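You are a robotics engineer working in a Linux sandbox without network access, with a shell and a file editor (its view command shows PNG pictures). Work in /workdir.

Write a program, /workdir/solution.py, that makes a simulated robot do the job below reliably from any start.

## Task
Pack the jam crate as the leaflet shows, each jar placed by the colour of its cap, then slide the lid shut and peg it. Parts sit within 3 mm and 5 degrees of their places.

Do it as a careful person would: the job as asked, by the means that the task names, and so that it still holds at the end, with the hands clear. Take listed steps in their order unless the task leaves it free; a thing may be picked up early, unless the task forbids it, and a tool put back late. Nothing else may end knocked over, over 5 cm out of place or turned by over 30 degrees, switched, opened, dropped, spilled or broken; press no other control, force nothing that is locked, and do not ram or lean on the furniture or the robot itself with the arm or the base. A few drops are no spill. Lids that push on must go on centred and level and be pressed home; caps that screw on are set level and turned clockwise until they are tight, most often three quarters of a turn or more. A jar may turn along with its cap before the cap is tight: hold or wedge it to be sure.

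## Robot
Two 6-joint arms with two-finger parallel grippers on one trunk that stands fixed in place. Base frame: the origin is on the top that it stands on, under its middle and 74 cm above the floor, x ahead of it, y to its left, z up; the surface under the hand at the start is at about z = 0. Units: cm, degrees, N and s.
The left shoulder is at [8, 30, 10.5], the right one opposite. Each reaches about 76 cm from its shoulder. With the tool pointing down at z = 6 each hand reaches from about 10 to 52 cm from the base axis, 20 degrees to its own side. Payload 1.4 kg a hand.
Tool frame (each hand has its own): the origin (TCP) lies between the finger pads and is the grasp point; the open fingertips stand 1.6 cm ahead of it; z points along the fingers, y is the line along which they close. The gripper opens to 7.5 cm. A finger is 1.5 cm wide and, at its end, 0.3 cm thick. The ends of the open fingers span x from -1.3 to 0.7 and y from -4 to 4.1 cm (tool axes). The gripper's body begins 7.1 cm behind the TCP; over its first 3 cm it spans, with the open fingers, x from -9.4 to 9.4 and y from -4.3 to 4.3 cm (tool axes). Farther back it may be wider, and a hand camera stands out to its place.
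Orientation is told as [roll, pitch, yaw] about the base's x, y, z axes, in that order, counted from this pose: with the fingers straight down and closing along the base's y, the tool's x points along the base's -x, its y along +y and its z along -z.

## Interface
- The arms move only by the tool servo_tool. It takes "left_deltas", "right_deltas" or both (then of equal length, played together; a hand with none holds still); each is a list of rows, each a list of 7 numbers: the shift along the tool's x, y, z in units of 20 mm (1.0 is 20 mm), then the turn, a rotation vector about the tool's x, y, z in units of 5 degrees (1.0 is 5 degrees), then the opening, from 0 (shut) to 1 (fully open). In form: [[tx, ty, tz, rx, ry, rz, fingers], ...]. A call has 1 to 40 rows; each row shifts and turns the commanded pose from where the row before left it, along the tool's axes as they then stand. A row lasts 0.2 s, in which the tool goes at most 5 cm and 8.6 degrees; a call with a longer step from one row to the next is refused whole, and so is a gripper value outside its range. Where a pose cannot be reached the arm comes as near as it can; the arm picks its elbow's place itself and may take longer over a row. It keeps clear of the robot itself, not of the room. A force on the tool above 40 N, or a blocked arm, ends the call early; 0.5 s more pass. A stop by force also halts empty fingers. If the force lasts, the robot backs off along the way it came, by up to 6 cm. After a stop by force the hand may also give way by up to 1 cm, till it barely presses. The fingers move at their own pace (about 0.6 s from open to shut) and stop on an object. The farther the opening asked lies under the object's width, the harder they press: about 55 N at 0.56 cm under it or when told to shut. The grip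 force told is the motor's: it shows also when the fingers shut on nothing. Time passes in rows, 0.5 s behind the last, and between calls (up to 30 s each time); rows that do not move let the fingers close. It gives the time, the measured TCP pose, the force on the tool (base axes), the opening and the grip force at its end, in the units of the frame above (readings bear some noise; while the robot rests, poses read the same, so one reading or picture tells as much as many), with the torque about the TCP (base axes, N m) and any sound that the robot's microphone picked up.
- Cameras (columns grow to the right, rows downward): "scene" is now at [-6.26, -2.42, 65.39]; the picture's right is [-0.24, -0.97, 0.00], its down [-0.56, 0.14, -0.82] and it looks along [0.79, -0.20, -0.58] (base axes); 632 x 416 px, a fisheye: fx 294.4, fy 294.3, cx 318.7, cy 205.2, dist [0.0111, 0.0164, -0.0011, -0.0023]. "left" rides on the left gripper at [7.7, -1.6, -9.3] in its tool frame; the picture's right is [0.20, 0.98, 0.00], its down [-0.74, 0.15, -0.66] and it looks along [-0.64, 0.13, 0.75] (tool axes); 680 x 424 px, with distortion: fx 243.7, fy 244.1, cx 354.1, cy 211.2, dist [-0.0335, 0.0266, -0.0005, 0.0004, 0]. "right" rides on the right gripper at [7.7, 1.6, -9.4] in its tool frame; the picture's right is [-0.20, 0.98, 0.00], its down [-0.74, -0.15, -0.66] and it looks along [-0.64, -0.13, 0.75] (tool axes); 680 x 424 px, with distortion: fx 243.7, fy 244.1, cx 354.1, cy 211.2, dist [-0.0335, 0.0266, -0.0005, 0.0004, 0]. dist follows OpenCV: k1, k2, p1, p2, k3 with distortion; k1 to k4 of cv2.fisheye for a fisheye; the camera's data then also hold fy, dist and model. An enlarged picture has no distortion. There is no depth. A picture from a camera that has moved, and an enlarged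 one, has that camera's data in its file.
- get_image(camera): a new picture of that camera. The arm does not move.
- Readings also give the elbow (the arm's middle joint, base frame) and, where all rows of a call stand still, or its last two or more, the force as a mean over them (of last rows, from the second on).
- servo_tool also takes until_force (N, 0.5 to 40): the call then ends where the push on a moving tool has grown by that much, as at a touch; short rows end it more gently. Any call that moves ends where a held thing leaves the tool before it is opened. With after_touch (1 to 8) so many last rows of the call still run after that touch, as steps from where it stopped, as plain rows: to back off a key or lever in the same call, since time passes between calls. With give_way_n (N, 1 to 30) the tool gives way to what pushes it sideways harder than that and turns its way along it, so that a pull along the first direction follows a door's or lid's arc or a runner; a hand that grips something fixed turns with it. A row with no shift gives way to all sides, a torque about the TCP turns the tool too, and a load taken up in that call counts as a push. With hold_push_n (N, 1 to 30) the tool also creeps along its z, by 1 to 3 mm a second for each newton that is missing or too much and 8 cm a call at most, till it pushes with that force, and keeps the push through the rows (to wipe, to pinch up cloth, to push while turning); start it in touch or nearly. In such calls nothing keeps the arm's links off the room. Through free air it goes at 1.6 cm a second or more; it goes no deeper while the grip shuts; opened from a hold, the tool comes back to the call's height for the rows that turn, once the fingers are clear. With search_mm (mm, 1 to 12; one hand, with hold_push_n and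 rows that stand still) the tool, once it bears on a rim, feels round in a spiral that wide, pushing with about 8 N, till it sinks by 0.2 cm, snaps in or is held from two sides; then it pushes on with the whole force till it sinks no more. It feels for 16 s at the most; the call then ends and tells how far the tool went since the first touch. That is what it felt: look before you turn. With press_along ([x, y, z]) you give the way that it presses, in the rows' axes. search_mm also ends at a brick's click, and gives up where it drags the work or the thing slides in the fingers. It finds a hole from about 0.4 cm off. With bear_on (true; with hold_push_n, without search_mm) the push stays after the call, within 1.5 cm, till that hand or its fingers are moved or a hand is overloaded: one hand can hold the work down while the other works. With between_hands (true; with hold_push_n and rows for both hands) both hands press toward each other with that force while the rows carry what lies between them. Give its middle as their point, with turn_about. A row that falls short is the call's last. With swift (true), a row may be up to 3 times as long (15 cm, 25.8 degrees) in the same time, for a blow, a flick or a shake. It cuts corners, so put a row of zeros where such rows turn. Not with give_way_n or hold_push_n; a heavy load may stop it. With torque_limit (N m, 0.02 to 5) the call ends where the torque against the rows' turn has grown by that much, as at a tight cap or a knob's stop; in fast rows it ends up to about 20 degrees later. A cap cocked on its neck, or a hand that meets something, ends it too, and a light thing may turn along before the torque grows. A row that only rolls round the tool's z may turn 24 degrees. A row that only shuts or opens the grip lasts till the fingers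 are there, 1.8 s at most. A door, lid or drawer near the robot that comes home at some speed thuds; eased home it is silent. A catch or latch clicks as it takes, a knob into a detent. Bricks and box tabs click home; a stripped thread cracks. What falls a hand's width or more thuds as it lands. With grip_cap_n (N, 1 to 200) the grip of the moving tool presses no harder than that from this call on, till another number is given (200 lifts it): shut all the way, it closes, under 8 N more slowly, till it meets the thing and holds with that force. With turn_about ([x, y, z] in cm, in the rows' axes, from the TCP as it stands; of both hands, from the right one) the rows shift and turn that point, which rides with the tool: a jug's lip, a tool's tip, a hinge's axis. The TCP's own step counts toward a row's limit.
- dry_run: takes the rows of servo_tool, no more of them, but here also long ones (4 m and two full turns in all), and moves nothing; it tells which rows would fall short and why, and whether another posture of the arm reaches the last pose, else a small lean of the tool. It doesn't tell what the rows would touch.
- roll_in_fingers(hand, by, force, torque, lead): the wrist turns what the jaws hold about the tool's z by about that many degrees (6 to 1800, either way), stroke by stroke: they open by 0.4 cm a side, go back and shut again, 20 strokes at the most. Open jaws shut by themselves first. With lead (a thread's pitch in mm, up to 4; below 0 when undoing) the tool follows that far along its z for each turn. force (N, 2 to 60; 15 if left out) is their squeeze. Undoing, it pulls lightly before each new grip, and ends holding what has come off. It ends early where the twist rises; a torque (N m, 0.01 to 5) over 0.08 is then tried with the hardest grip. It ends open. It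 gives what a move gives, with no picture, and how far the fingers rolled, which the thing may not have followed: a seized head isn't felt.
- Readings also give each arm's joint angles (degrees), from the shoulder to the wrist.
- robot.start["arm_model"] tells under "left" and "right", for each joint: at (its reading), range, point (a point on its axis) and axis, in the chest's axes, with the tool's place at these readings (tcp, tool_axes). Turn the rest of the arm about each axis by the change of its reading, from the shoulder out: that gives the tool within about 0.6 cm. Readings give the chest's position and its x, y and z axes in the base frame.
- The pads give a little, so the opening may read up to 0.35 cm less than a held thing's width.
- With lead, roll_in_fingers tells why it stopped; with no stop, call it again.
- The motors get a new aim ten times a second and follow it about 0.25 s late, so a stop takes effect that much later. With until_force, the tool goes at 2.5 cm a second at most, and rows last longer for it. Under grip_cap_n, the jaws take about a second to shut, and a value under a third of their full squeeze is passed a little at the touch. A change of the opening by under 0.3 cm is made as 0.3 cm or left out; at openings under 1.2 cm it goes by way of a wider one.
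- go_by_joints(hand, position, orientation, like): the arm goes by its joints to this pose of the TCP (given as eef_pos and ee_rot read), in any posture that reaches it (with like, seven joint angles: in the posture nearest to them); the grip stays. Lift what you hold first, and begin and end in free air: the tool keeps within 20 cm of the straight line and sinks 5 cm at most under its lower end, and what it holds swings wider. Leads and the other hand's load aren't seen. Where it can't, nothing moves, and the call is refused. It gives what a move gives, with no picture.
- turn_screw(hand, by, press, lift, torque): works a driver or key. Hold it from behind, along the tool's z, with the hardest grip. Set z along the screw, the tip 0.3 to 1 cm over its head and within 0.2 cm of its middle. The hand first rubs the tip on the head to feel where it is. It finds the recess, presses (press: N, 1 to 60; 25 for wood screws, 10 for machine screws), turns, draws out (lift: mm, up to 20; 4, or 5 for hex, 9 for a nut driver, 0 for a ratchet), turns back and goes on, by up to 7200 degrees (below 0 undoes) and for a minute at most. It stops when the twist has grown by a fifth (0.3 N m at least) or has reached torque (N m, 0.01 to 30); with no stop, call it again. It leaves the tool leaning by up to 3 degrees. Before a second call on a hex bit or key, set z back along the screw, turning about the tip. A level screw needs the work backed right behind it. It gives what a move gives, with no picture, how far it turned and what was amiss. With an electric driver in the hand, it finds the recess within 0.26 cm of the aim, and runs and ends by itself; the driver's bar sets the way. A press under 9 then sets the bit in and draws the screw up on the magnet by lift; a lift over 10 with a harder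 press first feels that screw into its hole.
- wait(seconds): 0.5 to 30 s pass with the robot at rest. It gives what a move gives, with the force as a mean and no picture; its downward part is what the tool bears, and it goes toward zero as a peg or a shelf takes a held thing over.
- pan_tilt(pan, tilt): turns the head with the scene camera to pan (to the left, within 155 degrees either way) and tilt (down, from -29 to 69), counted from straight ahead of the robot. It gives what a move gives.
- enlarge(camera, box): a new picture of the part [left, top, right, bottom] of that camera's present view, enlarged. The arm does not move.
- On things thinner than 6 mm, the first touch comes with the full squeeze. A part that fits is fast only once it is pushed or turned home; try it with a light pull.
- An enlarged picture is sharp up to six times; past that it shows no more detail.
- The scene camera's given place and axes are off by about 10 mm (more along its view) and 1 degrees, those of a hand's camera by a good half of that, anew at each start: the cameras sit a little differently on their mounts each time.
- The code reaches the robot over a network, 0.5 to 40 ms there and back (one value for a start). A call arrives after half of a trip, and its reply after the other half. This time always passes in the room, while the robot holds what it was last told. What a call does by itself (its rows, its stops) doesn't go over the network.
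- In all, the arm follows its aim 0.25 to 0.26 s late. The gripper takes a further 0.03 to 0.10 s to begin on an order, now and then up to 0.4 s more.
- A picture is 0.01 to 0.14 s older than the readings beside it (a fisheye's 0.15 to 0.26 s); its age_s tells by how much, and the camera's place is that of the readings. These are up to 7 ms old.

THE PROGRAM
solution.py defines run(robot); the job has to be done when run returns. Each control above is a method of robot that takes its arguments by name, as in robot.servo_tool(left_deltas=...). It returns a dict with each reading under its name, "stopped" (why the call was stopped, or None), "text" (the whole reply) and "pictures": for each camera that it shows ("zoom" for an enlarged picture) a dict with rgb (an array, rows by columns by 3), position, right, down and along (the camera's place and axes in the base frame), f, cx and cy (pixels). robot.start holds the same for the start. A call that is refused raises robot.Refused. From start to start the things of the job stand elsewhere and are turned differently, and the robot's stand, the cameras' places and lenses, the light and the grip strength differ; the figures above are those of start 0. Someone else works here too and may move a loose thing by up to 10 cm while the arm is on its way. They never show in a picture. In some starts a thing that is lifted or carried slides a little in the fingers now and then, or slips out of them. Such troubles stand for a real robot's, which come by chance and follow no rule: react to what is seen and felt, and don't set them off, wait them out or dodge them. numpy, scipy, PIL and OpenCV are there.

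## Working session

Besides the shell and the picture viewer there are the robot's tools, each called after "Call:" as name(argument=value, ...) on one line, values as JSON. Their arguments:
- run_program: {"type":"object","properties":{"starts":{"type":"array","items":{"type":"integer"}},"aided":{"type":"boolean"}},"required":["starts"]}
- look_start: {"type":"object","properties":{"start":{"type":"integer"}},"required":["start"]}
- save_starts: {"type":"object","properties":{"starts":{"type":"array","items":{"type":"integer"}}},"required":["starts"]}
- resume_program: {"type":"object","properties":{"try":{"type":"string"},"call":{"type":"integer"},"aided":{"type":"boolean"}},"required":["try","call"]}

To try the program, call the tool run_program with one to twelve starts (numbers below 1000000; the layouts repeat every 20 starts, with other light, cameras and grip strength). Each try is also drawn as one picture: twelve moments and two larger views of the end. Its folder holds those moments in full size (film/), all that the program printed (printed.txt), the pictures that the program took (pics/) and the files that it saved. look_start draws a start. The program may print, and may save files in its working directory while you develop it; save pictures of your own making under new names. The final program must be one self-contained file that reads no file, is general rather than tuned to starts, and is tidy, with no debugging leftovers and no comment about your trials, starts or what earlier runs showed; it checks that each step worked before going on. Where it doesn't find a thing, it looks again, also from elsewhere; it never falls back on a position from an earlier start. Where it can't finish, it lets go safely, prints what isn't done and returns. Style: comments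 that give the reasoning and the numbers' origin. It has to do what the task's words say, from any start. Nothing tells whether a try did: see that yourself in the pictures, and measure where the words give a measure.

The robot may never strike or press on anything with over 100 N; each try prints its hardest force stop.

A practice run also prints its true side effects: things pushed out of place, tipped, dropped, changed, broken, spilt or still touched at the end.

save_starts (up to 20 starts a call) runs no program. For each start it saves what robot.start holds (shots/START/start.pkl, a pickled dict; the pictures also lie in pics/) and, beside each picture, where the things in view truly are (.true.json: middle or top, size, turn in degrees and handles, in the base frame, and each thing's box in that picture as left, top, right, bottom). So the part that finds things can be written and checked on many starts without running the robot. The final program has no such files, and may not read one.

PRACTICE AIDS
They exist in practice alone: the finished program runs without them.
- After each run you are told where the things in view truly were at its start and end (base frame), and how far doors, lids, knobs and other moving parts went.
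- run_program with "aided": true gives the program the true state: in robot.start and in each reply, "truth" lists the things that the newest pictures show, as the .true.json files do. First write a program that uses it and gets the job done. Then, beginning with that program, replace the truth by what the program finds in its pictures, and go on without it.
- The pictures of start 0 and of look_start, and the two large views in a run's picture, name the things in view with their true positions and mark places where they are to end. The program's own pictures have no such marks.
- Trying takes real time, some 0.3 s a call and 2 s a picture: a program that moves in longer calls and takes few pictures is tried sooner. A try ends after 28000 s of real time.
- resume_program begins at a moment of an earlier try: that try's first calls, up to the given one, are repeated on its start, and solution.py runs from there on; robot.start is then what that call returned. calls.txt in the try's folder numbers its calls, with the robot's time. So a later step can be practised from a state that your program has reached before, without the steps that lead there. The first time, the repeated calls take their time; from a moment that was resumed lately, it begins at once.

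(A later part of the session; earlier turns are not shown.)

```bash
cd /workdir && cat src/f_arm.py src/g_find.py
```

```text
# ---------------------------------------------------------------- moving an arm

FULL_GAP = 7.5


class Trouble(Exception):
    """A step did not work as planned."""


class Arm:
    """One arm. Its poses are true ones, as far as the belief knows the errors of its readings."""

    # The unexplained rest of the arm's error; it is a new one after some 8 cm of travel.
    SLACK = [0.08] * 3 + [0.15] * 3
    # Sigmas of the arm's foot, of its hand, of the joints' zeros and of their bending; they add up to some degrees.
    ERRORS = [0.6] * 3 + [0.5] * 3 + [0.25] * 3 + [0.2] * 3 + [2.4] * 6 + [0.8] * 6 + SLACK

    def __init__(self, robot, belief, side):
        self.robot, self.belief, self.side = robot, belief, side
        self.chain = Chain(robot.start, side)
        self.parts = belief.add(self.ERRORS)
        self.base, self.tip, self.offsets, self.sag, self.slack = self.parts.reshape(5, 6)
        # Each joint comes to rest at its aim + bias - friction * direction + give * lever of the load.
        # All three are learnt on the way; the load is counted in jars and the lever in units of 10 cm.
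        self.lag = np.array([[0, 0.24, 0], [0.1, 0.55, 0.16], [0, 0.52, 0.13], [0.1, 0.38, 1.2], [0, 0.42, 1.1], [0, 0.33, 0]])
        self.lag_spread = np.array([np.diag([0.25, 0.12, 0.3 * give]) ** 2 for give in self.lag[:, 2]])
        self.angles, self.opening, self.held, self.load = None, 1.0, None, 0.0
        self.read(robot.start)
        self.aim, self.aim_known = self.reading, False
        self.mount = inverse(self.reading) @ Picture(robot.start["pictures"][side]).told
        self.camera = Frame(belief, self, self.mount, [0.35, 0.4, 0.75, 0.2, 0.2, 0.3])
        self.fingers = Thing(belief, "fingers", None)
        self.fingers.put(self, np.eye(4), (0,) * 6)

    def read(self, reply):
        side = self.side
        turned = Rotation.from_euler("xyz", reply[side + "_ee_rot"], degrees=True).as_matrix()
        self.gap = reply[side + "_finger_gap"]
        self.force = np.array(reply[side + "_force"], float)
        reading = pose(reply[side + "_eef_pos"], turned @ DOWN)
        guess = np.array(reply[side + "_joint angles"], float)[self.chain.real]
        if self.angles is not None:
            way = six_of(inverse(self.reading) @ reading)
            self.belief.fade(self.slack, np.exp(-length(way[:3]) / 8 - length(way[3:]) / 30), self.SLACK)
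        angles = self.chain.solve(reading, guess)
        self.reading, self.angles = reading, guess if angles is None else angles

    def pose_at(self, angles, x):
        """The true pose at these readings: the joints are off by constants and bend under the hand's weight."""
        bent = self.chain.forward(angles + x[self.offsets] + x[self.sag] * self.chain.levers(angles, (-3, 0, -14)))[0]
        return nudge(x[self.base]) @ bent @ nudge(x[self.tip] + x[self.slack])

    def pose(self, x=None):
        return self.pose_at(self.angles, self.belief.x if x is None else x)

    def angles_for(self, T, guess=None):
        """The readings at which the tool truly has pose T, or None."""
        angles = self.chain.solve(T, self.chain.seed(T) if guess is None else guess)
        for _ in range(3):
            if angles is None:
                return None
            wanted = self.chain.forward(angles)[0] @ inverse(self.pose_at(angles, self.belief.x)) @ T
            angles = self.chain.solve(wanted, angles)
        return angles

    def room(self, *poses):
        """The least room on the way through these poses, in degrees to a joint limit; below 0 if out of reach.

        The hand and its camera also have to stay clear of the head's pole and of the arm's own foot.
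        """
        angles, least = None, 90.0
        for T in poses:
            angles = self.angles_for(T, angles)
            if angles is None or self.chain.room(angles) < 0:
                return -90.0
            told = self.chain.forward(angles)[0]
            *camera, height = carry(told, (8.5, 0, -9.3))
            gap = min(length(camera) - 5, length(camera - self.chain.foot) - 8 + max(0, height - 20),
                      length(told[:2, 3] - self.chain.foot) - 13)
            least = min(least, self.chain.room(angles), 10 * gap)
        return least

    def eased(self, T, pivot=None, radius=0.0):
        """Pose T, tipped outward about pivot as far as the wrist needs it high up, and raised
        so that nothing within radius of the pivot dips."""
        pivot = T[:3, 3] if pivot is None else pivot
        bearing = np.radians(self.chain.bearing(T[:3, 3]))
        for tilt in range(0, 36, 2):
            tipped = turn(tilt * np.array([np.sin(bearing), -np.cos(bearing), 0]))
            W = pose(pivot + [0, 0, radius * np.sin(np.radians(tilt))], tipped) @ pose(-pivot) @ T
            if self.room(W) > 2.5:
                return W
        raise Trouble(f"the {self.side} arm does not reach {T[:3, 3].round(1)}")

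    def limbs(self):
        """The arm from its shoulder to its hand's camera, in the tool's frame."""
        T, _, points = self.chain.forward(self.angles)
        return limb_shape([*carry(inverse(T), points[1:5]), np.array([-4.4, 0, -13]), np.array([6, 0, -13])], 4.6)

    def look(self):
        return Picture(self.robot.get_image(camera=self.side)["pictures"][self.side])

    def play(self, aims):
        """Send the aims as rows. A call that ends early leaves the true aim unknown."""
        for first in range(0, len(aims), 40):
            rows = []
            for T in aims[first:first + 40]:
                step = six_of(inverse(self.aim) @ T)
                rows.append([*map(float, step[:3] / 2), *map(float, step[3:] / 5), self.opening])
                self.aim = T
            reply = self.robot.servo_tool(**{self.side + "_deltas": rows})
            self.read(reply)
            if reply["stopped"] or "out of reach" in reply["text"]:
                self.aim, self.aim_known = self.reading, False
                raise Trouble(f"the {self.side} arm stopped: {reply['stopped'] or 'out of reach'}")

    def pin_aim(self):
        """In free air: set the aim outright, since rows only add to it."""
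        if not self.aim_known:
            turned = Rotation.from_matrix(self.reading[:3, :3] @ DOWN).as_euler("xyz", degrees=True)
            reply = self.robot.go_by_joints(hand=self.side, position=self.reading[:3, 3].tolist(),
                                            orientation=turned.tolist())
            self.aim, self.aim_known = self.reading, True
            self.read(reply)

    def follow(self, path, learn=False, load=None):
        """Pass through rows of joint angles, each joint aimed ahead by its friction and its give.

        A new load is taken up or handed over within the first three rows.
        """
        aims, ways, last = [], np.zeros(6), self.angles
        old, self.load = self.load, self.load if load is None else load
        for row, angles in enumerate(path):
            # A joint that has under 0.12 degrees to go is better left sticking where it is.
            moves = np.abs(angles - last) > 0.12
            ways, last = np.where(moves, np.sign(angles - last), ways), np.where(moves, angles, last)
            borne = self.load + (old - self.load) * max(0, 1 - (row + 1) / min(3, len(path)))
            causes = np.c_[np.ones(6), -ways, borne * self.chain.levers(angles, (0, 0, 3.5))]
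            aimed = np.clip(angles - (self.lag * causes).sum(1), *(self.chain.limits + [0.3, -0.3]).T)
            aims += between(aims[-1] if aims else self.aim, self.chain.forward(aimed)[0], 4.8, 8.3)
        travel = np.abs(path[-1] - self.angles)
        self.play(aims)
        if learn and self.aim_known:
            self.learn_lag(self.angles - aimed, causes, travel)

    def learn_lag(self, lags, causes, travel):
        """A Kalman filter for each joint; its landings scatter by 0.17 degrees."""
        for j, slope in enumerate(causes):
            self.lag_spread[j, 0, 0] += 0.03**2 + (0.004 * min(travel.max(), 30)) ** 2
            miss = lags[j] - slope @ self.lag[j]
            if travel[j] > 0.8 and abs(miss) < 1.5:
                gain = self.lag_spread[j] @ slope / (slope @ self.lag_spread[j] @ slope + 0.17**2)
                self.lag[j] += gain * miss
                self.lag_spread[j] -= np.outer(gain, slope @ self.lag_spread[j])

    def path_to(self, poses, angles=None):
        path, angles = [], self.angles if angles is None else angles
        for T in poses:
            angles = self.angles_for(T, angles)
            if angles is None or self.chain.room(angles) < -1.0:
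                raise Trouble(f"the {self.side} arm does not reach {T[:3, 3].round(1)}")
            path.append(angles)
        return path

    def go(self, *poses, pace=1.5, learn=True, load=None):
        """Move along straight lines, pace cm a row."""
        stops = [self.pose(), *poses]
        way = [T for a, b in zip(stops, stops[1:]) for T in between(a, b, pace, 3 * pace)]
        self.follow(self.path_to(way), learn, load)

    def settle(self, T, tolerance, radius=3.0):
        """Try for a pose till it is met within tolerance; the joints stick and jump by about 1 mm."""
        for _ in range(4):
            miss = six_of(inverse(self.pose()) @ T)
            if length(np.r_[miss[:3], radius * np.radians(miss[3:]) / 2]) < tolerance:
                return
            self.go(T)

    def swing(self, T, pace=3.0):
        """Move far in free air. Going by the joints stays within their limits, which a straight line may not."""
        self.pin_aim()
        goal = self.angles_for(T)
        if goal is None or self.chain.room(goal) < -1.0:
            raise Trouble(f"the {self.side} arm does not reach {T[:3, 3].round(1)}")
        poses = [self.chain.forward(self.angles + share * (goal - self.angles))[0] for share in np.linspace(0, 1, 6)]
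        count = 1 + sum(len(between(a, b, pace / 5, pace / 2.2)) for a, b in zip(poses, poses[1:])) * 3 // 10
        shares = (1 - np.cos(np.linspace(0, np.pi, count + 1)[1:])) / 2
        self.follow([self.angles + share * (goal - self.angles) for share in shares], learn=True)

    def set_gap(self, gap):
        self.opening = float(np.clip(gap / FULL_GAP, 0, 1))
        self.play([self.aim])


def between(A, B, stride, swing):
    """Poses on the straight way from A to B, at most stride cm and swing degrees apart."""
    shift, spin = B[:3, 3] - A[:3, 3], turn_of(inverse(A) @ B)
    count = max(1, int(np.ceil(max(length(shift) / stride, length(spin) / swing))))
    return [pose(A[:3, 3] + shift * k / count, A[:3, :3] @ turn(spin * k / count)) for k in range(1, count + 1)]


# ---------------------------------------------------------------- finding things


class Lookout:
    """A camera at rest, which gives an overview and enlarged pictures of places on the table."""

    def __init__(self, robot, name, camera):
        self.robot, self.name, self.camera = robot, name, camera
        self.wide = Picture(robot.get_image(camera=name)["pictures"][name])

    def overview(self):
        return self.wide

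    def look(self, centre, radius):
        """An enlarged picture of all that stands within radius of a place on the table."""
        around = np.array(ring(radius, 0) + ring(0.8 * radius, RIM)) + [centre[0], centre[1], 0]
        pixels = self.wide.pixels(carry(inverse(self.camera.pose()), around))
        half = np.clip(np.ptp(pixels, axis=0).max(), 30, self.wide.size.min() - 2) / 2
        middle = np.clip((pixels.min(0) + pixels.max(0)) / 2, half, self.wide.size - 1 - half)
        box = [int(v) for v in (*(middle - half), *(middle + half))]
        return Picture(self.robot.enlarge(camera=self.name, box=box)["pictures"]["zoom"])


class Head(Lookout):
    """The head stays turned to the middle of the table, where one fisheye picture covers all of the work."""

    def __init__(self, robot, belief):
        robot.pan_tilt(pan=0, tilt=58)
        robot.wait(seconds=0.5)
        super().__init__(robot, "scene", Frame(belief))
        self.mount = Frame(belief, None, self.wide.told, [0.8, 0.8, 2.0, 0.8, 0.8, 0.8])
        self.camera.put(self.mount, np.eye(4), (0,) * 6)

    def overview(self):
        return self.look((32, 0), 45)

    def look(self, centre, radius):
        # Each enlargement has a small error of its own, which stands for the lens.
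        self.camera.put(self.mount, np.eye(4), [0.03, 0.03, 0.15, 0.06, 0.06, 0.06])
        return super().look(centre, radius)


def sweep(picture, camera, shape, poses, area, count, paint=None):
    """The likeliest places of a shape in an area (x from, to, y from, to), best first.

    poses are its possible ones at the origin. paint is a layer of the picture, from 0 to 1,
    and points of the shape that should fall on it.
    """
    back, found = inverse(camera), []
    # Within a tile of 12 cm the same edges stay in view; an edge counts as met within about a step.
    steps = np.arange(-6, 6.1, 0.6)
    shifts = np.array([(x, y, 0) for x in steps for y in steps])
    slides = (shifts @ back[:3, :3].T)[:, None]
    middles = [np.linspace(low + 6, high - 6, max(1, int(np.ceil((high - low) / 12))))
               for low, high in (area[:2], area[2:])]
    for x, y, rest in product(*middles, poses):
        T = back @ flat(x, y) @ rest
        points, directions, _ = shape.samples(picture, T, 3)
        if len(points) < 12:
            continue
        thin = slice(None, None, 1 + len(points) // 110)
        _, normals = outline(picture, T, points[thin], directions[thin])
        marks = nearness(picture, carry(T, points[thin]) + slides, normals, 0.5 * picture.focus[0] / T[2, 3])
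        if paint is not None:
            marks += 0.4 * picture.sample(picture.pixels(carry(T, paint[1]) + slides), paint[0]).mean(1)
        grid = marks.reshape(len(steps), -1).astype(np.float32)
        peaks = np.flatnonzero((grid == cv2.dilate(grid, np.ones((3, 3)))).ravel())
        found += [(marks[i], pose(shifts[i]) @ flat(x, y) @ rest) for i in peaks[np.argsort(-marks[peaks])[:4]]]
    best = []
    for _, T in sorted(found, key=lambda entry: -entry[0]):
        if all(length(T[:3, 3] - B[:3, 3]) > 1.5 or length(turn_of(inverse(B) @ T)) > 12 for B in best):
            best.append(T)
            if len(best) == count:
                break
    return best


# The caps' hues in degrees. Strong light clips the red channel and so raises those of orange (27) and yellow (46)
# by up to 13; they are given half way.
CAP_HUES = {"red": 4, "orange": 32, "yellow": 53, "green": 117, "blue": 216, "purple": 284}
CAP_DISC = np.array([point for radius in (0.5, 1.2, 1.8) for point in ring(radius, JAR_TALL, count=12)])


def coloured(picture, colour):
    """A layer that is 1 where a pixel is vivid and nearer to this cap's hue than to any other's."""
    hue, vivid, _ = cv2.split(cv2.cvtColor(picture.rgb.astype(np.float32) / 255, cv2.COLOR_RGB2HSV))
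    gaps = {name: np.abs(wrap(hue - middle)) for name, middle in CAP_HUES.items()}
    own = gaps[colour] <= np.minimum(np.min(list(gaps.values()), axis=0), 35)
    return (own * np.clip((vivid - 0.25) / 0.2, 0, 1)).astype(np.float32)
```

```bash
cd /workdir && cat src/h_job.py
```

```text
# ---------------------------------------------------------------- the job

# The leaflet's cells, as (cell along the crate from its closed end, side): with the open end
# to the right, red, yellow and purple go into the far row and then green, orange and blue into the near one.
# Each row's middle jar comes last, since the fingers that set an end jar down need its room.
CELLS = {"red": (-1, 1), "purple": (1, 1), "yellow": (0, 1), "green": (-1, -1), "blue": (1, -1), "orange": (0, -1)}

# Sigmas of poses: three shifts, three turns.
UPRIGHT = np.array([1.0, 1.0, 0.03, 0.1, 0.1, 3.0])  # a thing that stands about where it is thought
NUDGED = np.array([0.12, 0.12, 0, 0, 0, 0.6])  # how far rubbing parts may have pushed the crate
IN_HOLDER = [0.15, 0.15, 0.03, 0.5, 0.1, 0.6]  # a part in its holder on the tray
CREPT = [0.03, 0.01, 0.05, 0.15, 0.4, 0.05]  # how a held part may shift between two looks
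PLAY = {"divider": [0.12, 0.12, 0.1, 0.5, 0.3, 1.5], "jar": [0.2, 0.2, 0.03, 0.1, 0.1, 0.01],  # a part in its place
        "lid": [0.3, 0.08, 0.05, 0.2, 0.2, 0.3], "peg": [0.06, 0.06, 0.12, 1.0, 1.0, 0.01]}

WORK_YAW = -90.0  # the crate is packed with its open end toward the parts tray, where the lid has room
TABLE = (8, 50, -42, 48)  # the part of the table that is searched: x from, to, y from, to
CLEAR_Z = 10.2  # carried things pass at this height, over the crate's rim and the jars


class Lost(Trouble):
    """A thing is not where it was believed to be."""


def grip_pose(x, tip_z, lean, heading=180.0):
    """The tool in a thing's frame, with the middle of its fingertips at x and tip_z."""
    return tool_pose((x, 0, tip_z), heading, lean) @ pose((-0.15, 0, -1.6))


class Part(Thing):
    """A thing to be fitted: by which arm, how it is gripped and where it belongs in the crate."""

    def __init__(self, belief, name, shape, arm, grip, width, opening, place, holder=None):
        super().__init__(belief, name, shape)
        self.arm, self.grip, self.width, self.opening, self.release = arm, grip, width, opening, opening
        self.place, self.holder = place, holder
        self.fitted, self.source, self.resets = False, None, 0
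        self.round, self.kind = bool(shape.drums), name.split()[-1]
        self.weight = {"jar": 1.0, "lid": 0.25}.get(self.kind, 0.0)
        self.radius = float(np.abs(shape.corners[:, :2]).max())
        # A part slides downward and turns about the pads; it turns less if it hangs right under them.
        self.pivot = carry(grip, (0, 0, 1.0))
        self.slide = [0.08, 0.02, 0.5, 0.4, 2.0 if self.round else 5.0, 0.1]

    @property
    def waiting(self):
        return not self.fitted and self.arm.held is not self

    @property
    def gripped(self):
        """Whether the shut fingers stand at the part's width; their pads give by about 1 mm."""
        return abs(self.arm.gap - self.width + 0.1) < 0.09 + 0.08 * self.width


class Jar(Part):
    """A jar is held by its cap, since its cell leaves no room for fingers beside the glass."""

    def __init__(self, belief, colour, arms):
        super().__init__(belief, f"{colour} jar", jar_shape(), arms[0], grip_pose(0, JAR_TALL - 1.1, 0), 2 * CAP_RADIUS,
                         None, None)
        self.colour, self.arms = colour, arms
        self.plan_grip(inside=False)

    def plan_grip(self, inside):
        """Upright fingers across the cell's diagonal, their flaring sides toward the crate's middle, fit
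        beside walls and neighbours. Coming from the tray, the left hand reaches over the rim like that only at the
        closed end; farther on it has to lean, and closes along the crate.

        A jar may slide by a centimetre while it is carried, so the grip is deep; but the glass's shoulder
        and the dividers' tops are 1.6 under the cap's top, and a leaning fingertip dips by 0.2 more.
        """
        along, side = CELLS[self.colour]
        if inside or along < 0:
            depth, lean, heading = 1.1 if inside else 1.45, 0, side * (-135 if along > 0 else -45)
        else:
            depth, lean, heading = 1.25, 20, 90
        self.arm = self.arms[inside and along > 0]
        self.grip = grip_pose(0, JAR_TALL - depth, lean, 0)
        self.opening = self.width + (0.65 if inside else 1.6)
        self.place = flat(along * CELL_X, side * CELL_Y, FLOOR, heading)
        # Round a middle jar leaning fingers open till their backs, 0.48 thick, have its neighbours in their places.
        self.release = 2 * (CELL_X - CAP_RADIUS - 0.48) if lean and not along else self.width + 0.35


class Job:
    def __init__(self, robot):
        self.robot = robot
        belief = self.belief = Belief()
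        self.head = Head(robot, belief)
        self.right, self.left = right, left = Arm(robot, belief, "right"), Arm(robot, belief, "left")
        self.crate = Thing(belief, "crate", crate_shape())
        self.parts_tray = Thing(belief, "parts tray", tray_shape(14, 13.5, 2.2), 8)
        self.jar_tray = Thing(belief, "jar tray", tray_shape(9, 13.5, 1.6), 8)
        self.long = Part(belief, "long divider", divider_shape(9, (-NOTCH_X, NOTCH_X), 2.6, DIVIDER_TALL), right,
                         grip_pose(0, DIVIDER_TALL - 2.0, 15), DIVIDER_THICK, 2.4,
                         flat(0, 0, FLOOR), flat(0, 10.5, TRAY_FLOOR))
        # A short divider is gripped off its middle, where the long one will cross it.
        self.shorts = [Part(belief, f"{n} short divider", divider_shape(5.95, (0,), 0, 2.6), right,
                            grip_pose(2.1, DIVIDER_TALL - 1.8, 20), DIVIDER_THICK, 2.0,
                            flat(side * NOTCH_X, 0, FLOOR, -90), flat(side * 6.8, 5.0, TRAY_FLOOR))
                       for n, side in (("first", -1), ("second", 1))]
        self.jars = [Jar(belief, colour, (left, right)) for colour in CELLS]
        self.lid = Part(belief, "lid", lid_shape(), right, grip_pose(1.8, LID_THICK + 0.45, 15), 1.56, 4.0,
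                        flat(CRATE_X - LID_X, 0, SILL + 0.02), flat(-2.2, -5.5, 1.8))
        self.peg = Part(belief, "peg", peg_shape(), right, grip_pose(0, PEG_TALL - 1.25, 15), 2 * HEAD_RADIUS, 4.0,
                        flat(PEG_X, 0, SILL + LID_THICK - HEAD_FOOT), flat(10.8, -6.0, TRAY_FLOOR))
        self.kit = [self.long, *self.shorts, self.lid, self.peg]
        self.steps = [[self.long], self.shorts, self.jars, [self.lid], [self.peg]]
        self.parts = sum(self.steps, [])
        self.things = [self.crate, self.parts_tray, self.jar_tray, *self.parts]
        self.working, self.slant = None, 0
        # The open fingers show how each camera sits on its mount.
        for arm in (right, left):
            arm.fingers.shape = finger_shape(arm.gap)
            fit = self.fit(arm.fingers, arm.camera, Picture(robot.start["pictures"][arm.side]))
            if fit.share > 0.6:
                fit.accept()

    # ------------------------------------------------------------ looking

    def screens(self, camera, thing):
        """All that may stand between a camera and a thing."""
        screens = [(t.shape, t.seen_from(camera), 0.03) for t in self.things if t is not thing and t.known]
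        for arm in (self.right, self.left):
            hand = arm.fingers.seen_from(camera)
            if thing is not arm.fingers:
                screens.append((finger_shape(arm.gap), hand, 0.1))
            if camera is not arm.camera:
                screens.append((arm.limbs(), hand, 0.0))
        return screens

    def fit(self, thing, camera, picture, leeway=(0,) * 6):
        return Fit(thing, camera, picture, self.screens(camera, thing), leeway)

    def match(self, thing, camera, picture):
        """Correct the belief by how a thing shows in a picture: True if seen, False if missing, None if unclear.

        Clutter alone gives a share of about 0.5, the thing itself 0.7 to 1. That a thing has moved is
        believed only where nothing else can pass for it: in the fingers, or if it is the crate.
        """
        fit = self.fit(thing, camera, picture)
        if fit.count < 12:
            return None
        is_crate = thing is self.crate
        may_move = fit.count > 150 if is_crate else thing.parent is camera.parent
        if may_move and (fit.share < (0.9 if is_crate else 0.75) or fit.oddness > 12):
            moved = self.fit(thing, camera, picture, 6 * NUDGED if is_crate else thing.slide)
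            if moved.count > 0.7 * fit.count and moved.merit > max(fit.merit + 0.05, 0.7):
                fit = moved
        if fit.share < 0.65 and fit.count > 60:
            return False
        # Half a match is not enough for the crate, which has many parallel edges.
        if fit.share < (0.74 if is_crate else 0.65) or fit.oddness > 40:
            return None
        fit.accept()
        return True

    def see(self, arm, *needed, aids=()):
        """Take a picture with a hand's camera; aids are further things that help to place that camera."""
        picture = arm.look()
        for thing in aids:
            self.match(thing, arm.camera, picture)
        for thing in needed:
            if not self.match(thing, arm.camera, picture):
                raise Lost(f"the {thing.name} is not where it should be")
        return picture

    def close_up(self, eye, *things, margin=1.5):
        corners = np.vstack([carry(thing.pose(), thing.shape.corners) for thing in things])[:, :2]
        centre = (corners.min(0) + corners.max(0)) / 2
        return eye.look(centre, margin + max(np.linalg.norm(corners - centre, axis=1).max(), 5))

    def oversee(self, *things):
        """A second view from the head, which sees lengths that the hand's camera sees end-on."""
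        picture = self.close_up(self.head, *things)
        return [self.cap_fits(thing, self.head.camera, picture) and self.match(thing, self.head.camera, picture)
                for thing in things]

    def cap_fits(self, thing, camera, picture):
        """Whether the place where a jar's cap should show has that cap's colour; other things always pass."""
        if thing not in self.jars:
            return True
        pixels = picture.pixels(carry(thing.seen_from(camera), CAP_DISC))
        return bool(picture.sample(pixels[None], coloured(picture, thing.colour)).mean() > 0.4)

    def park(self, arm):
        goal = arm.eased(tool_pose((25, 39 if arm is self.left else -39, 17), 0, 10))
        if length((goal - arm.pose())[:3, 3]) > 3:
            arm.swing(goal)

    # ------------------------------------------------------------ searching

    def survey(self):
        """With both hands out of the way, make sure where the crate and all loose parts are."""
        self.park(self.right)
        self.park(self.left)
        self.working = None
        self.seek(self.crate, self.find_crate)
        kit, jars = ([part for part in parts if part.waiting] for parts in (self.kit, self.jars))
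        if kit:
            self.seek(self.parts_tray, self.find_parts_tray)
        for part in kit:
            self.seek(part, self.find_in_holder, self.find_in_crate, self.find_lid)
        # The jars are sought before their tray, since they hide much of its rim.
        for jar in jars:
            self.seek(jar, self.find_in_crate, self.find_jar)
        if not self.jar_tray.known:
            self.seek(self.jar_tray, self.find_jar_tray)
        for jar in jars:
            if jar.parent is None:
                on_tray = all(np.abs(jar.seen_from(self.jar_tray)[:2, 3]) < self.jar_tray.shape.corners.max(0)[:2])
                jar.assume(None, lambda T: [T[2, 3] - TRAY_FLOOR * on_tray], [0.05])

    def seek(self, thing, *finders):
        """If a thing is not where it was last seen, search from the head, then from each hand in two directions."""
        if thing.known and self.oversee(thing)[0]:
            return
        for arm, heading in (None, 0), (self.right, 10), (self.left, -10), (self.right, 65), (self.left, -65):
            if arm is None or arm.held is None:
                thing.rest = None
                eye = self.head if arm is None else self.peer(arm, heading)
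                found = any(finder(thing, eye) for finder in finders)
                if arm is not None:
                    self.park(arm)
                if found:
                    return
        thing.rest = None
        raise Lost(f"the {thing.name} is not to be seen")

    def peer(self, arm, heading):
        """Use a hand's camera as a lookout; the large things that are known tell where it stands."""
        arm.opening = 1.0
        arm.swing(arm.eased(flat(*arm.chain.foot, 0, heading) @ tool_pose((18, 0, 19), 0, 10)))
        eye = Lookout(self.robot, arm.side, arm.camera)
        for thing in (self.crate, self.lid):
            if thing.known:
                self.match(thing, eye.camera, eye.overview())
        return eye

    def choose(self, thing, eye, picture, parent, poses, sigmas):
        """Put a thing at that one of some poses from which it fits a picture best."""
        def merit(T):
            thing.put(parent, T, sigmas)
            fit = self.fit(thing, eye.camera, picture)
            return fit.merit * (fit.count > 30)
        thing.put(parent, max(poses, key=merit), sigmas)

    def locate(self, thing, eye, picture, least=0.7):
        """Like match, for a thing whose place was only guessed; so the picture says nothing of the camera's."""
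        fit = self.fit(thing, eye.camera, picture)
        if fit.count < 30 or fit.share < least:
            thing.rest = None
            return False
        thing.loosen([30, 30, 0, 0, 0, 0 if thing.shape.drums else 60])
        fit.accept()
        return True

    def find(self, thing, eye, area, sigmas=UPRIGHT, height=0.0, least=0.7):
        """Search an area for a thing that stands flat, then make sure in a close picture which way round it is."""
        overview = eye.overview()
        poses = sweep(overview, eye.camera.pose(), thing.shape, [flat(0, 0, height, yaw) for yaw in range(0, 360, 5)], area, 4)
        if not poses:
            return False
        self.choose(thing, eye, overview, None, poses, sigmas)
        picture = self.close_up(eye, thing, margin=3)
        self.choose(thing, eye, picture, None, [thing.rest, thing.rest @ flat(0, 0, 0, 180)], sigmas)
        return self.locate(thing, eye, picture, least)

    def find_crate(self, crate, eye):
        """It is usually between the trays."""
        return any(self.find(crate, eye, area, least=0.75) for area in ((14, 46, -16, 20), TABLE))

    def find_parts_tray(self, tray, eye):
        """It is sought together with the parts that stand in its holders, first on the right."""
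        rim, untouched = tray.shape, [part for part in self.kit if part.source is None]
        for part in untouched:
            part.rest = None
        tray.shape = joined([(rim, np.eye(4))] + [(part.shape, part.holder) for part in untouched])
        try:
            found = any(self.find(tray, eye, area, least=0.6) for area in ((20, 44, -40, -10), TABLE))
        finally:
            tray.shape = rim
        for part in untouched:
            part.put(tray, part.holder, IN_HOLDER)
        return found

    def find_jar_tray(self, tray, eye):
        x, y = np.median([jar.pose()[:2, 3] for jar in self.jars], axis=0)
        return self.find(tray, eye, (x - 6, x + 6, y - 6, y + 6), least=0.6)

    def find_in_crate(self, part, eye):
        """A part that the hand has had may be in its place; the lid may be anywhere along its grooves."""
        if part.source is None:
            return False
        shifts = range(18) if part is self.lid else [0]
        picture = self.close_up(eye, self.crate, margin=1.5 + max(shifts) / 2)
        self.choose(part, eye, picture, self.crate, [flat(x, 0) @ part.place for x in shifts], PLAY[part.kind])
        # The crate's rim passes for a lid that is all but shut, but such a lid would hide the caps at the open end.
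        if part is self.lid and self.lid_depth() > 8 and any(
                self.cap_fits(jar, eye.camera, picture) for jar in self.jars if CELLS[jar.colour][0] > 0):
            return False
        return (self.cap_fits(part, eye.camera, picture) and self.fit(part, eye.camera, picture).share > 0.75
                and self.match(part, eye.camera, picture))

    def find_in_holder(self, part, eye):
        part.put(self.parts_tray, part.holder, IN_HOLDER)
        return self.match(part, eye.camera, self.close_up(eye, part))

    def find_lid(self, part, eye):
        """A lid that lies about, perhaps on the edge of something, can still be taken by its handle."""
        return part is self.lid and self.find(part, eye, TABLE, [1, 1, 0.8, 4, 4, 3], 1.0, 0.75)

    def find_jar(self, jar, eye):
        """Find a jar anywhere on the table by its outline and its cap's colour."""
        overview = eye.overview()
        paint = coloured(overview, jar.colour), CAP_DISC
        for T in sweep(overview, eye.camera.pose(), jar.shape, [flat(0, 0, TRAY_FLOOR / 2)], TABLE, 3, paint):
            jar.put(None, T, [0.8, 0.8, TRAY_FLOOR / 2, 0.1, 0.1, 0.01])
            picture = self.close_up(eye, jar, margin=4)
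            if self.cap_fits(jar, eye.camera, picture) and self.locate(jar, eye, picture):
                return True
        return False

    # ------------------------------------------------------------ bringing the crate round

    def work_place(self):
        """Where the crate can turn freely between the trays, near enough for both hands."""
        def free(point):
            gaps = [length(point) - 5.5]
            for thing in self.things:
                if thing is not self.crate and thing.parent is None and thing.known:
                    local = carry(inverse(thing.pose()), (*point, 0))[:2]
                    gaps.append(length(np.maximum(np.abs(local) - np.abs(thing.shape.corners[:, :2]).max(0), 0)))
            return min(gaps) - np.hypot(CRATE_X, CRATE_Y)
        points = [np.array([x, y]) for x in np.arange(22, 27, 0.5) for y in np.arange(-5, 9, 0.25)]
        return max(points, key=lambda point: min(free(point), 1.2) - 0.12 * length(point - (23, 2.5)))

    def drag_plan(self, place):
        """The arm, the grip on a wall and the crate's poses that bring it farthest toward its work pose."""
        start = self.crate.pose()
        yaw, spin = yaw_of(start), wrap(WORK_YAW - yaw_of(start))
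        wall_y, wall_x = (CRATE_Y + INNER_Y) / 2, (CRATE_X + INNER_X) / 2
        walls = [flat(0, wall_y), flat(0, -wall_y), flat(-wall_x, 0, 0, 90)]
        depth = 1.2 if any(jar.fitted for jar in self.jars) else 2.6  # the fingers stay over the caps
        for share in (1, 0.6, 0.3, 0):
            steps = int(np.ceil(abs(share * spin) / 20))
            poses = [flat(*start[:2, 3], 0, yaw), flat(*place, 0, yaw)]
            poses += [flat(*place, 0, yaw + share * spin * (k + 1) / steps) for k in range(steps)]
            plans = []
            for arm in [arm for arm in (self.right, self.left) if arm.held is None]:
                for wall in walls:
                    for heading in (0, 180):
                        grip = wall @ grip_pose(0, RIM - depth, 12, heading)
                        tools = [pose((0, 0, 4)) @ poses[0] @ grip] + [T @ grip for T in poses] + [pose((0, 0, 4)) @ poses[-1] @ grip]
                        plans.append((arm.room(*tools), arm, grip, poses))
            best = max(plans, key=lambda plan: plan[0])
            if best[0] > 4:
                return best[1:]
        raise Trouble("no grip on the crate is in reach")

    def bring_crate(self):
        """Drag the crate to its work pose by one wall. Once packing has begun it may stand twice as far off."""
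        slack = 2 if self.long.fitted else 1
        for _ in range(4):
            place = self.work_place()
            now = self.crate.pose()
            if length(now[:2, 3] - place) < 1.5 * slack and abs(wrap(yaw_of(now) - WORK_YAW)) < 4 * slack:
                return
            arm, grip, poses = self.drag_plan(place)
            self.view_crate(arm)
            arm.set_gap(3.2)
            arm.swing(arm.eased(pose((0, 0, 7)) @ self.crate.pose() @ grip))
            self.see(arm, self.crate)
            arm.go(arm.eased(pose((0, 0, 3.8)) @ self.crate.pose() @ grip))
            self.see(arm, self.crate)
            arm.go(self.crate.pose() @ grip, pace=1.0)
            arm.set_gap(0)
            if not 0.6 < arm.gap < 1.7:
                raise Lost("the fingers missed the crate's wall")
            self.crate.hang_on(arm)
            arm.go(*[T @ grip for T in poses[1:]], pace=1.2, learn=False)
            self.set_crate_down()
            arm.set_gap(3.2)
            arm.go(arm.eased(pose((0, 0, 4)) @ arm.pose()), arm.eased(pose((0, 0, 7)) @ arm.pose()))
            self.see(arm, self.crate)
            self.park(arm)
        raise Trouble("the crate does not come round")

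    def set_crate_down(self):
        now = self.crate.pose()
        self.crate.put(None, flat(*now[:2, 3], 0, yaw_of(now)), UPRIGHT * [0.5, 0.5, 1, 1, 1, 1])

    def view_crate(self, arm):
        """Look at the whole crate from the arm's own side."""
        centre = self.crate.pose()[:3, 3]
        heading = arm.chain.bearing(centre) + 12 * self.slant
        arm.opening = 1.0
        arm.swing(arm.eased(flat(*centre[:2], 0, heading) @ tool_pose((-7, 0, 18), 0, 15)))
        # Had the crate been moved, the hand's picture alone would pass that off as an error of the arm.
        if self.oversee(self.crate) == [False]:
            raise Lost("the crate is not where it should be")
        self.see(arm, self.crate)
```

```bash
cd /workdir && cat src/i_steps.py
```

```text
    # ------------------------------------------------------------ picking up

    def aids_for(self, part):
        """Large things near a part, which tell where the camera is before the part itself is sought."""
        if part in self.jars:
            return [jar for jar in self.jars if jar is not part and not jar.fitted]
        return [other for other in (self.lid,) if other is not part and not other.fitted]

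    def approach(self, part, T):
        """The tool's poses for a part at T: a first look from 8 cm, a second just over it, and the grip.

        A divider is hard to tell from other lines when it is seen on edge, so the first look is from its side.
        """
        arm, grip = part.arm, T @ part.grip
        aside = 4.5 * np.sign(T[:2, 1] @ (arm.chain.foot - T[:2, 3])) * T[:3, 1] * (part.kind == "divider")
        return [arm.eased(pose(aside + [0, 2 * self.slant, 8.5]) @ grip), arm.eased(pose((0, 0, 3.0)) @ grip), grip]

    def lifted(self, part, T, tool):
        """The tool's pose that has a part, now at T, high enough to be carried."""
        rise = pose((0, 0, CLEAR_Z - T[2, 3]))
        return part.arm.eased(rise @ tool, (rise @ T)[:3, 3], part.radius)

    def choose_grip(self, part):
        """Turn a symmetrical part's frame so that its grip lies best in reach."""
        def merit(spin):
            T = part.pose() @ flat(0, 0, 0, spin)
            try:
                first, second, grip = self.approach(part, T)
                lean = length(turn_of(inverse(grip) @ self.lifted(part, T, grip)))
                return min(part.arm.room(grip, second), 15) - lean / 2 - abs(spin) / 100
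            except Trouble:
                return -180
        spins = (0,) if part is self.lid else (0, 180) if part.kind == "divider" else range(-160, 181, 20)
        part.respin(max(spins, key=merit))

    def grasp(self, part):
        inside = self.entered(part)
        if part in self.jars:
            part.plan_grip(inside)
        self.change_to(part.arm)
        arm = part.arm
        if inside:
            part.respin(-self.offset(part)[5] * part.round)
        else:
            self.choose_grip(part)
        arm.opening = part.opening / FULL_GAP
        arm.swing(self.approach(part, part.pose())[0])
        picture = self.see(arm, part, aids=[self.crate] if inside else self.aids_for(part))
        if not self.cap_fits(part, arm.camera, picture):
            part.rest = None
            raise Lost(f"the jar under the hand is not the {part.name}")
        arm.go(self.approach(part, part.pose())[1])
        self.see(arm, part, aids=[self.crate] * inside)
        arm.go(part.pose() @ part.grip, pace=0.8)
        arm.settle(part.pose() @ part.grip, 0.15)
        self.see(arm, part)
        arm.set_gap(0)
        if not part.gripped:
            raise Lost(f"the fingers missed the {part.name}")
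        # The shut fingers centre a part and lay it flat against their pads.
        arm.held, part.source = part, part.pose()
        part.hang_on(arm)
        part.loosen([0.04, 0.3, 0.04, 2.0, 0.4, 0.01 if part.round else 2.0])
        part.assume(arm, lambda T: (carry(T, part.pivot)[1], T[1, 2], 0 if part.round else T[1, 0]), (0.04, 0.01, 0.006))

    def check_grip(self, part):
        if not part.gripped:
            raise Lost(f"the {part.name} has slipped out of the fingers")

    def lift(self, part):
        arm = part.arm
        free = pose((0, 0, 2.6)) @ arm.pose()
        arm.go(free, pace=0.6, learn=False, load=part.weight)
        self.check_grip(part)
        # The soft arm stays well behind if more than the part hangs on it.
        if length((free - arm.pose())[:3, 3]) > 0.8:
            self.put_back(part)
            raise Lost(f"the {part.name} does not come free")
        arm.go(self.lifted(part, part.pose(), arm.pose()))
        self.see(arm, part)
        if part in self.jars and (inverse(part.seen_from(arm)) - part.grip)[2, 3] > 0.35:
            self.put_back(part)
            raise Lost(f"the {part.name} has slid in the fingers and has to be gripped anew")

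    def put_back(self, part):
        """Set a held part down where it was taken from."""
        arm = part.arm
        tool = part.source @ inverse(part.seen_from(arm))
        if length((tool - arm.pose())[:2, 3]) > 3:
            arm.swing(self.lifted(part, part.source, tool), pace=2.2)
        arm.go(pose((0, 0, 2.6)) @ tool, tool, pace=0.6, learn=False)
        arm.follow([arm.angles] * 3, load=0.0)
        arm.set_gap(part.opening)
        arm.held, part.parent, part.rest = None, None, None
        self.withdraw(arm, arm.pose())

    # ------------------------------------------------------------ putting in

    def tool_for(self, part, offset):
        """The tool's pose that has the held part at its place, moved by offset (six numbers, the crate's axes)."""
        T = pose(part.place[:3, 3] + offset[:3], turn(offset[3:]) @ part.place[:3, :3])
        return self.crate.pose() @ T @ inverse(part.seen_from(part.arm))

    def offset(self, part):
        """How far a part is from its place: a shift and a turn in the crate's axes."""
        T = part.seen_from(self.crate)
        return np.r_[T[:3, 3] - part.place[:3, 3], turn_of(T[:3, :3] @ part.place[:3, :3].T)]

    def entered(self, part):
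        """Whether a part is all but in its place, or the lid's nose in the grooves."""
        offset = self.offset(part)
        along = self.lid_depth() > 1.1 if part is self.lid else abs(offset[0]) < 1
        return bool(along and length(offset[1:3]) < 1 and (part is not self.long or self.in_guides()))

    def misfit(self, part):
        """How far a part is off its place, as a share of the 3 mm and 5 degrees that are allowed."""
        offset = self.offset(part)
        return max(length(offset[:3]) / 0.3, length(offset[3:5 if part.round else 6]) / 5)

    def hover(self, part, offset):
        T = self.tool_for(part, np.array(offset, float))
        return part.arm.eased(T, (T @ part.seen_from(part.arm))[:3, 3], part.radius)

    def bring(self, part):
        """Carry a part over its place, or the lid in front of its grooves."""
        offset = self.lid_offset(-2.0, rise=2.0) if part is self.lid else (0, 0, CLEAR_Z - part.place[2, 3], 0, 0, 0)
        part.arm.swing(self.hover(part, offset), pace=2.2)
        self.look_at(part)

    def look_at(self, part):
        """Measure a held part against the crate from the hand and from the head; each hides some from one of them.

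        The part may have crept in the fingers since the last look.
        """
        arm = part.arm
        self.check_grip(part)
        part.loosen(CREPT)
        near = self.match(self.crate, arm.camera, self.see(arm, part))
        # The gripper hides the small parts from the head.
        far = self.oversee(self.crate, *[part] * (part in (self.long, self.lid)))[0]
        if near is False or far is False or not (near or far):
            raise Lost("the crate is not where it should be")

    def line_up(self, part, goal, tolerance):
        """Hold a part at an offset from its place, till it looks to be within tolerance of it."""
        arm = part.arm
        arm.go(self.hover(part, goal), pace=0.6, load=part.weight)
        self.look_at(part)
        arm.settle(self.hover(part, goal), tolerance, part.radius)

    def height(self, part):
        """How far the highest corner of a part's foot is over its place."""
        corners = part.shape.corners
        foot = corners[corners[:, 2] < corners[:, 2].min() + 0.01]
        return float((carry(part.seen_from(self.crate), foot) - carry(part.place, foot))[:, 2].max())

    def sink(self, part, edge, aside, sway):
        """Lower a part past an edge that lies this far over its place. Tells whether it got past.

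        The arm is a spring of under 1 N per mm, so aiming 6 mm beyond the edge presses with about 5 N.
        If the part catches, it is rubbed about on the edge with half of that.
        """
        arm = part.arm
        goal = np.array(aside, float) + [0, 0, edge - 0.6, 0, 0, 0]
        for size in (0, 0.7, 1.0, 1.3):
            if size:
                phases = np.linspace(0, 2 * np.pi, 31)[1:]
                rubs = [goal + [0, 0, 0.25, 0, 0, 0] + size * np.array([sway[0] * np.sin(2 * a), sway[1] * np.sin(3 * a),
                                                                       0, 0, 0, sway[2] * np.sin(a)]) for a in phases]
                arm.follow(arm.path_to([self.tool_for(part, rub) for rub in rubs]))
            arm.go(self.tool_for(part, goal), pace=0.3, learn=False)
            if self.height(part) < edge - 0.3:
                return True
        return False

    def enter(self, part, edge, tolerance, aside=(0,) * 6, sway=(0.25, 0.25, 0)):
        """Get a part past an edge; where it stays caught, lift it off, measure again and retry."""
        for _ in range(5):
            self.line_up(part, np.array(aside, float) + [0, 0, edge + 0.45, 0, 0, 0], tolerance)
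            entered = self.sink(part, edge, aside, sway)
            self.crate.loosen(NUDGED)
            if entered:
                return
        raise Trouble(f"the {part.name} does not go in")

    def seat(self, part):
        """Set a part down on its place with a light push. A jar has room to land aside, and then is set down
        again with that allowed for."""
        arm, aside = part.arm, np.zeros(6)
        for attempt in range(3):
            if attempt:
                aside[:2] -= 0.7 * self.offset(part)[:2]
                arm.go(self.tool_for(part, aside + [0, 0, 0.6, 0, 0, 0]), pace=0.5, learn=False)
            for push in (0.15, 1.0):
                arm.go(self.tool_for(part, aside - [0, 0, push, 0, 0, 0]), pace=0.5, learn=False)
                if self.offset(part)[2] < 0.4:
                    break
            else:
                raise Trouble(f"the {part.name} does not go down")
            if part not in self.jars:
                break
            self.look_at(part)
            if length(self.offset(part)[:2]) < 0.14:
                break
        arm.follow([arm.angles] * 3, load=0.0)

    def let_go(self, part):
        """The hand springs aside as it opens, so it is led up from where it held the part."""
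        arm, tool = part.arm, part.arm.pose()
        arm.set_gap(part.release)
        arm.held = None
        part.put(self.crate, part.place, PLAY[part.kind])
        self.crate.loosen(NUDGED)
        self.withdraw(arm, tool)
        part.fitted = True
        if not self.match(part, arm.camera, self.see(arm, aids=[self.crate])):
            self.inspect([part])

    def withdraw(self, arm, tool):
        """Take an empty hand straight up from a pose, out of whatever it is in."""
        arm.go(*[pose((0, 0, rise)) @ tool for rise in (0.2, 2.5)], pace=0.8, learn=False, load=0.0)
        arm.go(arm.eased(pose((0, 0, 16 - arm.pose()[2, 3])) @ arm.pose()))

    def start_divider(self, part):
        """Square to the walls a divider has 1 mm of play; turned askew it passes the rim with 4 mm."""
        skew = 16 if part is self.long else 20
        skew = max(skew, -skew, key=lambda angle: part.arm.room(self.hover(part, (0, 0, RIM, 0, 0, angle))))
        self.enter(part, RIM - FLOOR, 0.2, (0, 0, 0, 0, 0, skew))
        edge = GUIDE_TOP - FLOOR if part is self.long else DIVIDER_TALL
        part.arm.go(self.hover(part, (0, 0, edge + 0.7, 0, 0, skew)), pace=0.5, learn=False)
        (self.find_guides if part is self.long else self.find_notch)(part, edge)

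    def find_guides(self, part, edge):
        """Rubbing may turn the empty crate, and then an end of the long divider goes down beside its guides."""
        for _ in range(3):
            self.enter(part, edge, 0.08, sway=(0, 0.2, 1.0))
            self.look_at(part)
            if self.in_guides():
                return
            part.arm.go(pose((0, 0, 1.1)) @ part.arm.pose(), pace=0.4, learn=False)
        raise Trouble("the long divider misses its guides")

    def in_guides(self):
        """Between its guides an end of the long divider is 0.6 mm off the middle at most, beside them 7 mm."""
        offset = self.offset(self.long)
        return abs(offset[1]) + INNER_X * abs(np.radians(offset[5])) < 0.35

    def find_notch(self, part, edge):
        """First a short divider's cut has to take the long one, and half way down the long one's notch takes it."""
        self.enter(part, edge, 0.15, sway=(0.25, 0, 0))
        if not self.sink(part, DIVIDER_TALL / 2, (0,) * 6, (0.25, 0, 0)):
            raise Trouble(f"the {part.name} does not find its notch")

    def start_jar(self, jar):
        """Past the rim it keeps 2.5 mm more from the walls than in its cell."""
        self.enter(jar, RIM - FLOOR, 0.2, (*-0.25 * np.sign(jar.place[:2, 3].round()), 0, 0, 0, 0))
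        self.enter(jar, DIVIDER_TALL, 0.15)

    def start_peg(self, peg):
        """At its stop the lid's hole lies 1.5 mm short of the sill's; once in it, the peg draws the lid into line."""
        self.lid.loosen([0.2, 0, 0, 0, 0, 0])
        self.see(peg.arm, aids=[self.crate, self.lid])
        self.enter(peg, HEAD_FOOT, 0.06, (self.offset(self.lid)[0], 0, 0, 0, 0, 0))
        if not self.sink(peg, HEAD_FOOT - LID_THICK, (0,) * 6, (0.42, 0.15, 0)):
            raise Trouble("the peg does not find the sill's hole")
        self.lid.put(self.crate, self.lid.place, PLAY["lid"])

    # ------------------------------------------------------------ closing

    def lid_offset(self, depth, aside=0.0, rise=0.0, dip=0.0):
        """The lid's offset when its nose is this deep in the crate and dips by an angle."""
        return np.array([2 * LID_X - depth, aside, rise + LID_X * np.sin(np.radians(dip)), 0, -dip, 0])

    def lid_depth(self):
        return 2 * LID_X - self.offset(self.lid)[0]

    def try_grooves(self, lid):
        """Get the nose into the grooves, which leave it 1 mm of play up and down. Tells whether it is in.

        It comes a little high, touches the lips and slides down them onto the sill; failing that it is rubbed about.
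        """
        arm = lid.arm
        self.line_up(lid, self.lid_offset(-0.7, 0, 0.15, 1.0), 0.08)
        way = [self.lid_offset(0.3, 0, 0.15, 1.0), self.lid_offset(0.5, 0, -0.1, 1.0), self.lid_offset(0.7, 0, 0, 1.0)]
        arm.go(*[self.tool_for(lid, goal) for goal in way], pace=0.1, learn=False)
        for size in (0.25, 0.35, 0.45):
            if self.lid_depth() > 0.45:
                break
            rubs = [self.lid_offset(0.55, 0.6 * size * np.sin(3 * a), size * np.sin(2 * a), 1.0)
                    for a in np.linspace(0, 2 * np.pi, 37)[1:]]
            arm.follow(arm.path_to([self.tool_for(lid, rub) for rub in rubs + way[-1:]]))
        if self.lid_depth() > 0.45:
            arm.go(self.tool_for(lid, self.lid_offset(1.8, 0, 0, 0.5)), pace=0.3, learn=False)
        self.crate.loosen(NUDGED)
        self.look_at(lid)
        return self.lid_depth() > 1.1

    def start_lid(self, lid):
        if not any(self.try_grooves(lid) for _ in range(6)):
            raise Trouble("the lid does not enter its grooves")

    def slide_shut(self, lid):
        """Push the lid along in stages, each aimed anew, and at last 4 mm beyond its stop: that is about 4 N."""
        for depth in (6, 12, 18.5, 2 * LID_X + 0.4):
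            if depth > self.lid_depth():
                lid.arm.go(self.tool_for(lid, self.lid_offset(depth)), pace=0.6, learn=False, load=0.0)
                self.crate.loosen(NUDGED)
                self.look_at(lid)
        if self.lid_depth() < 2 * LID_X - 0.5:
            raise Trouble("the lid sticks")
```

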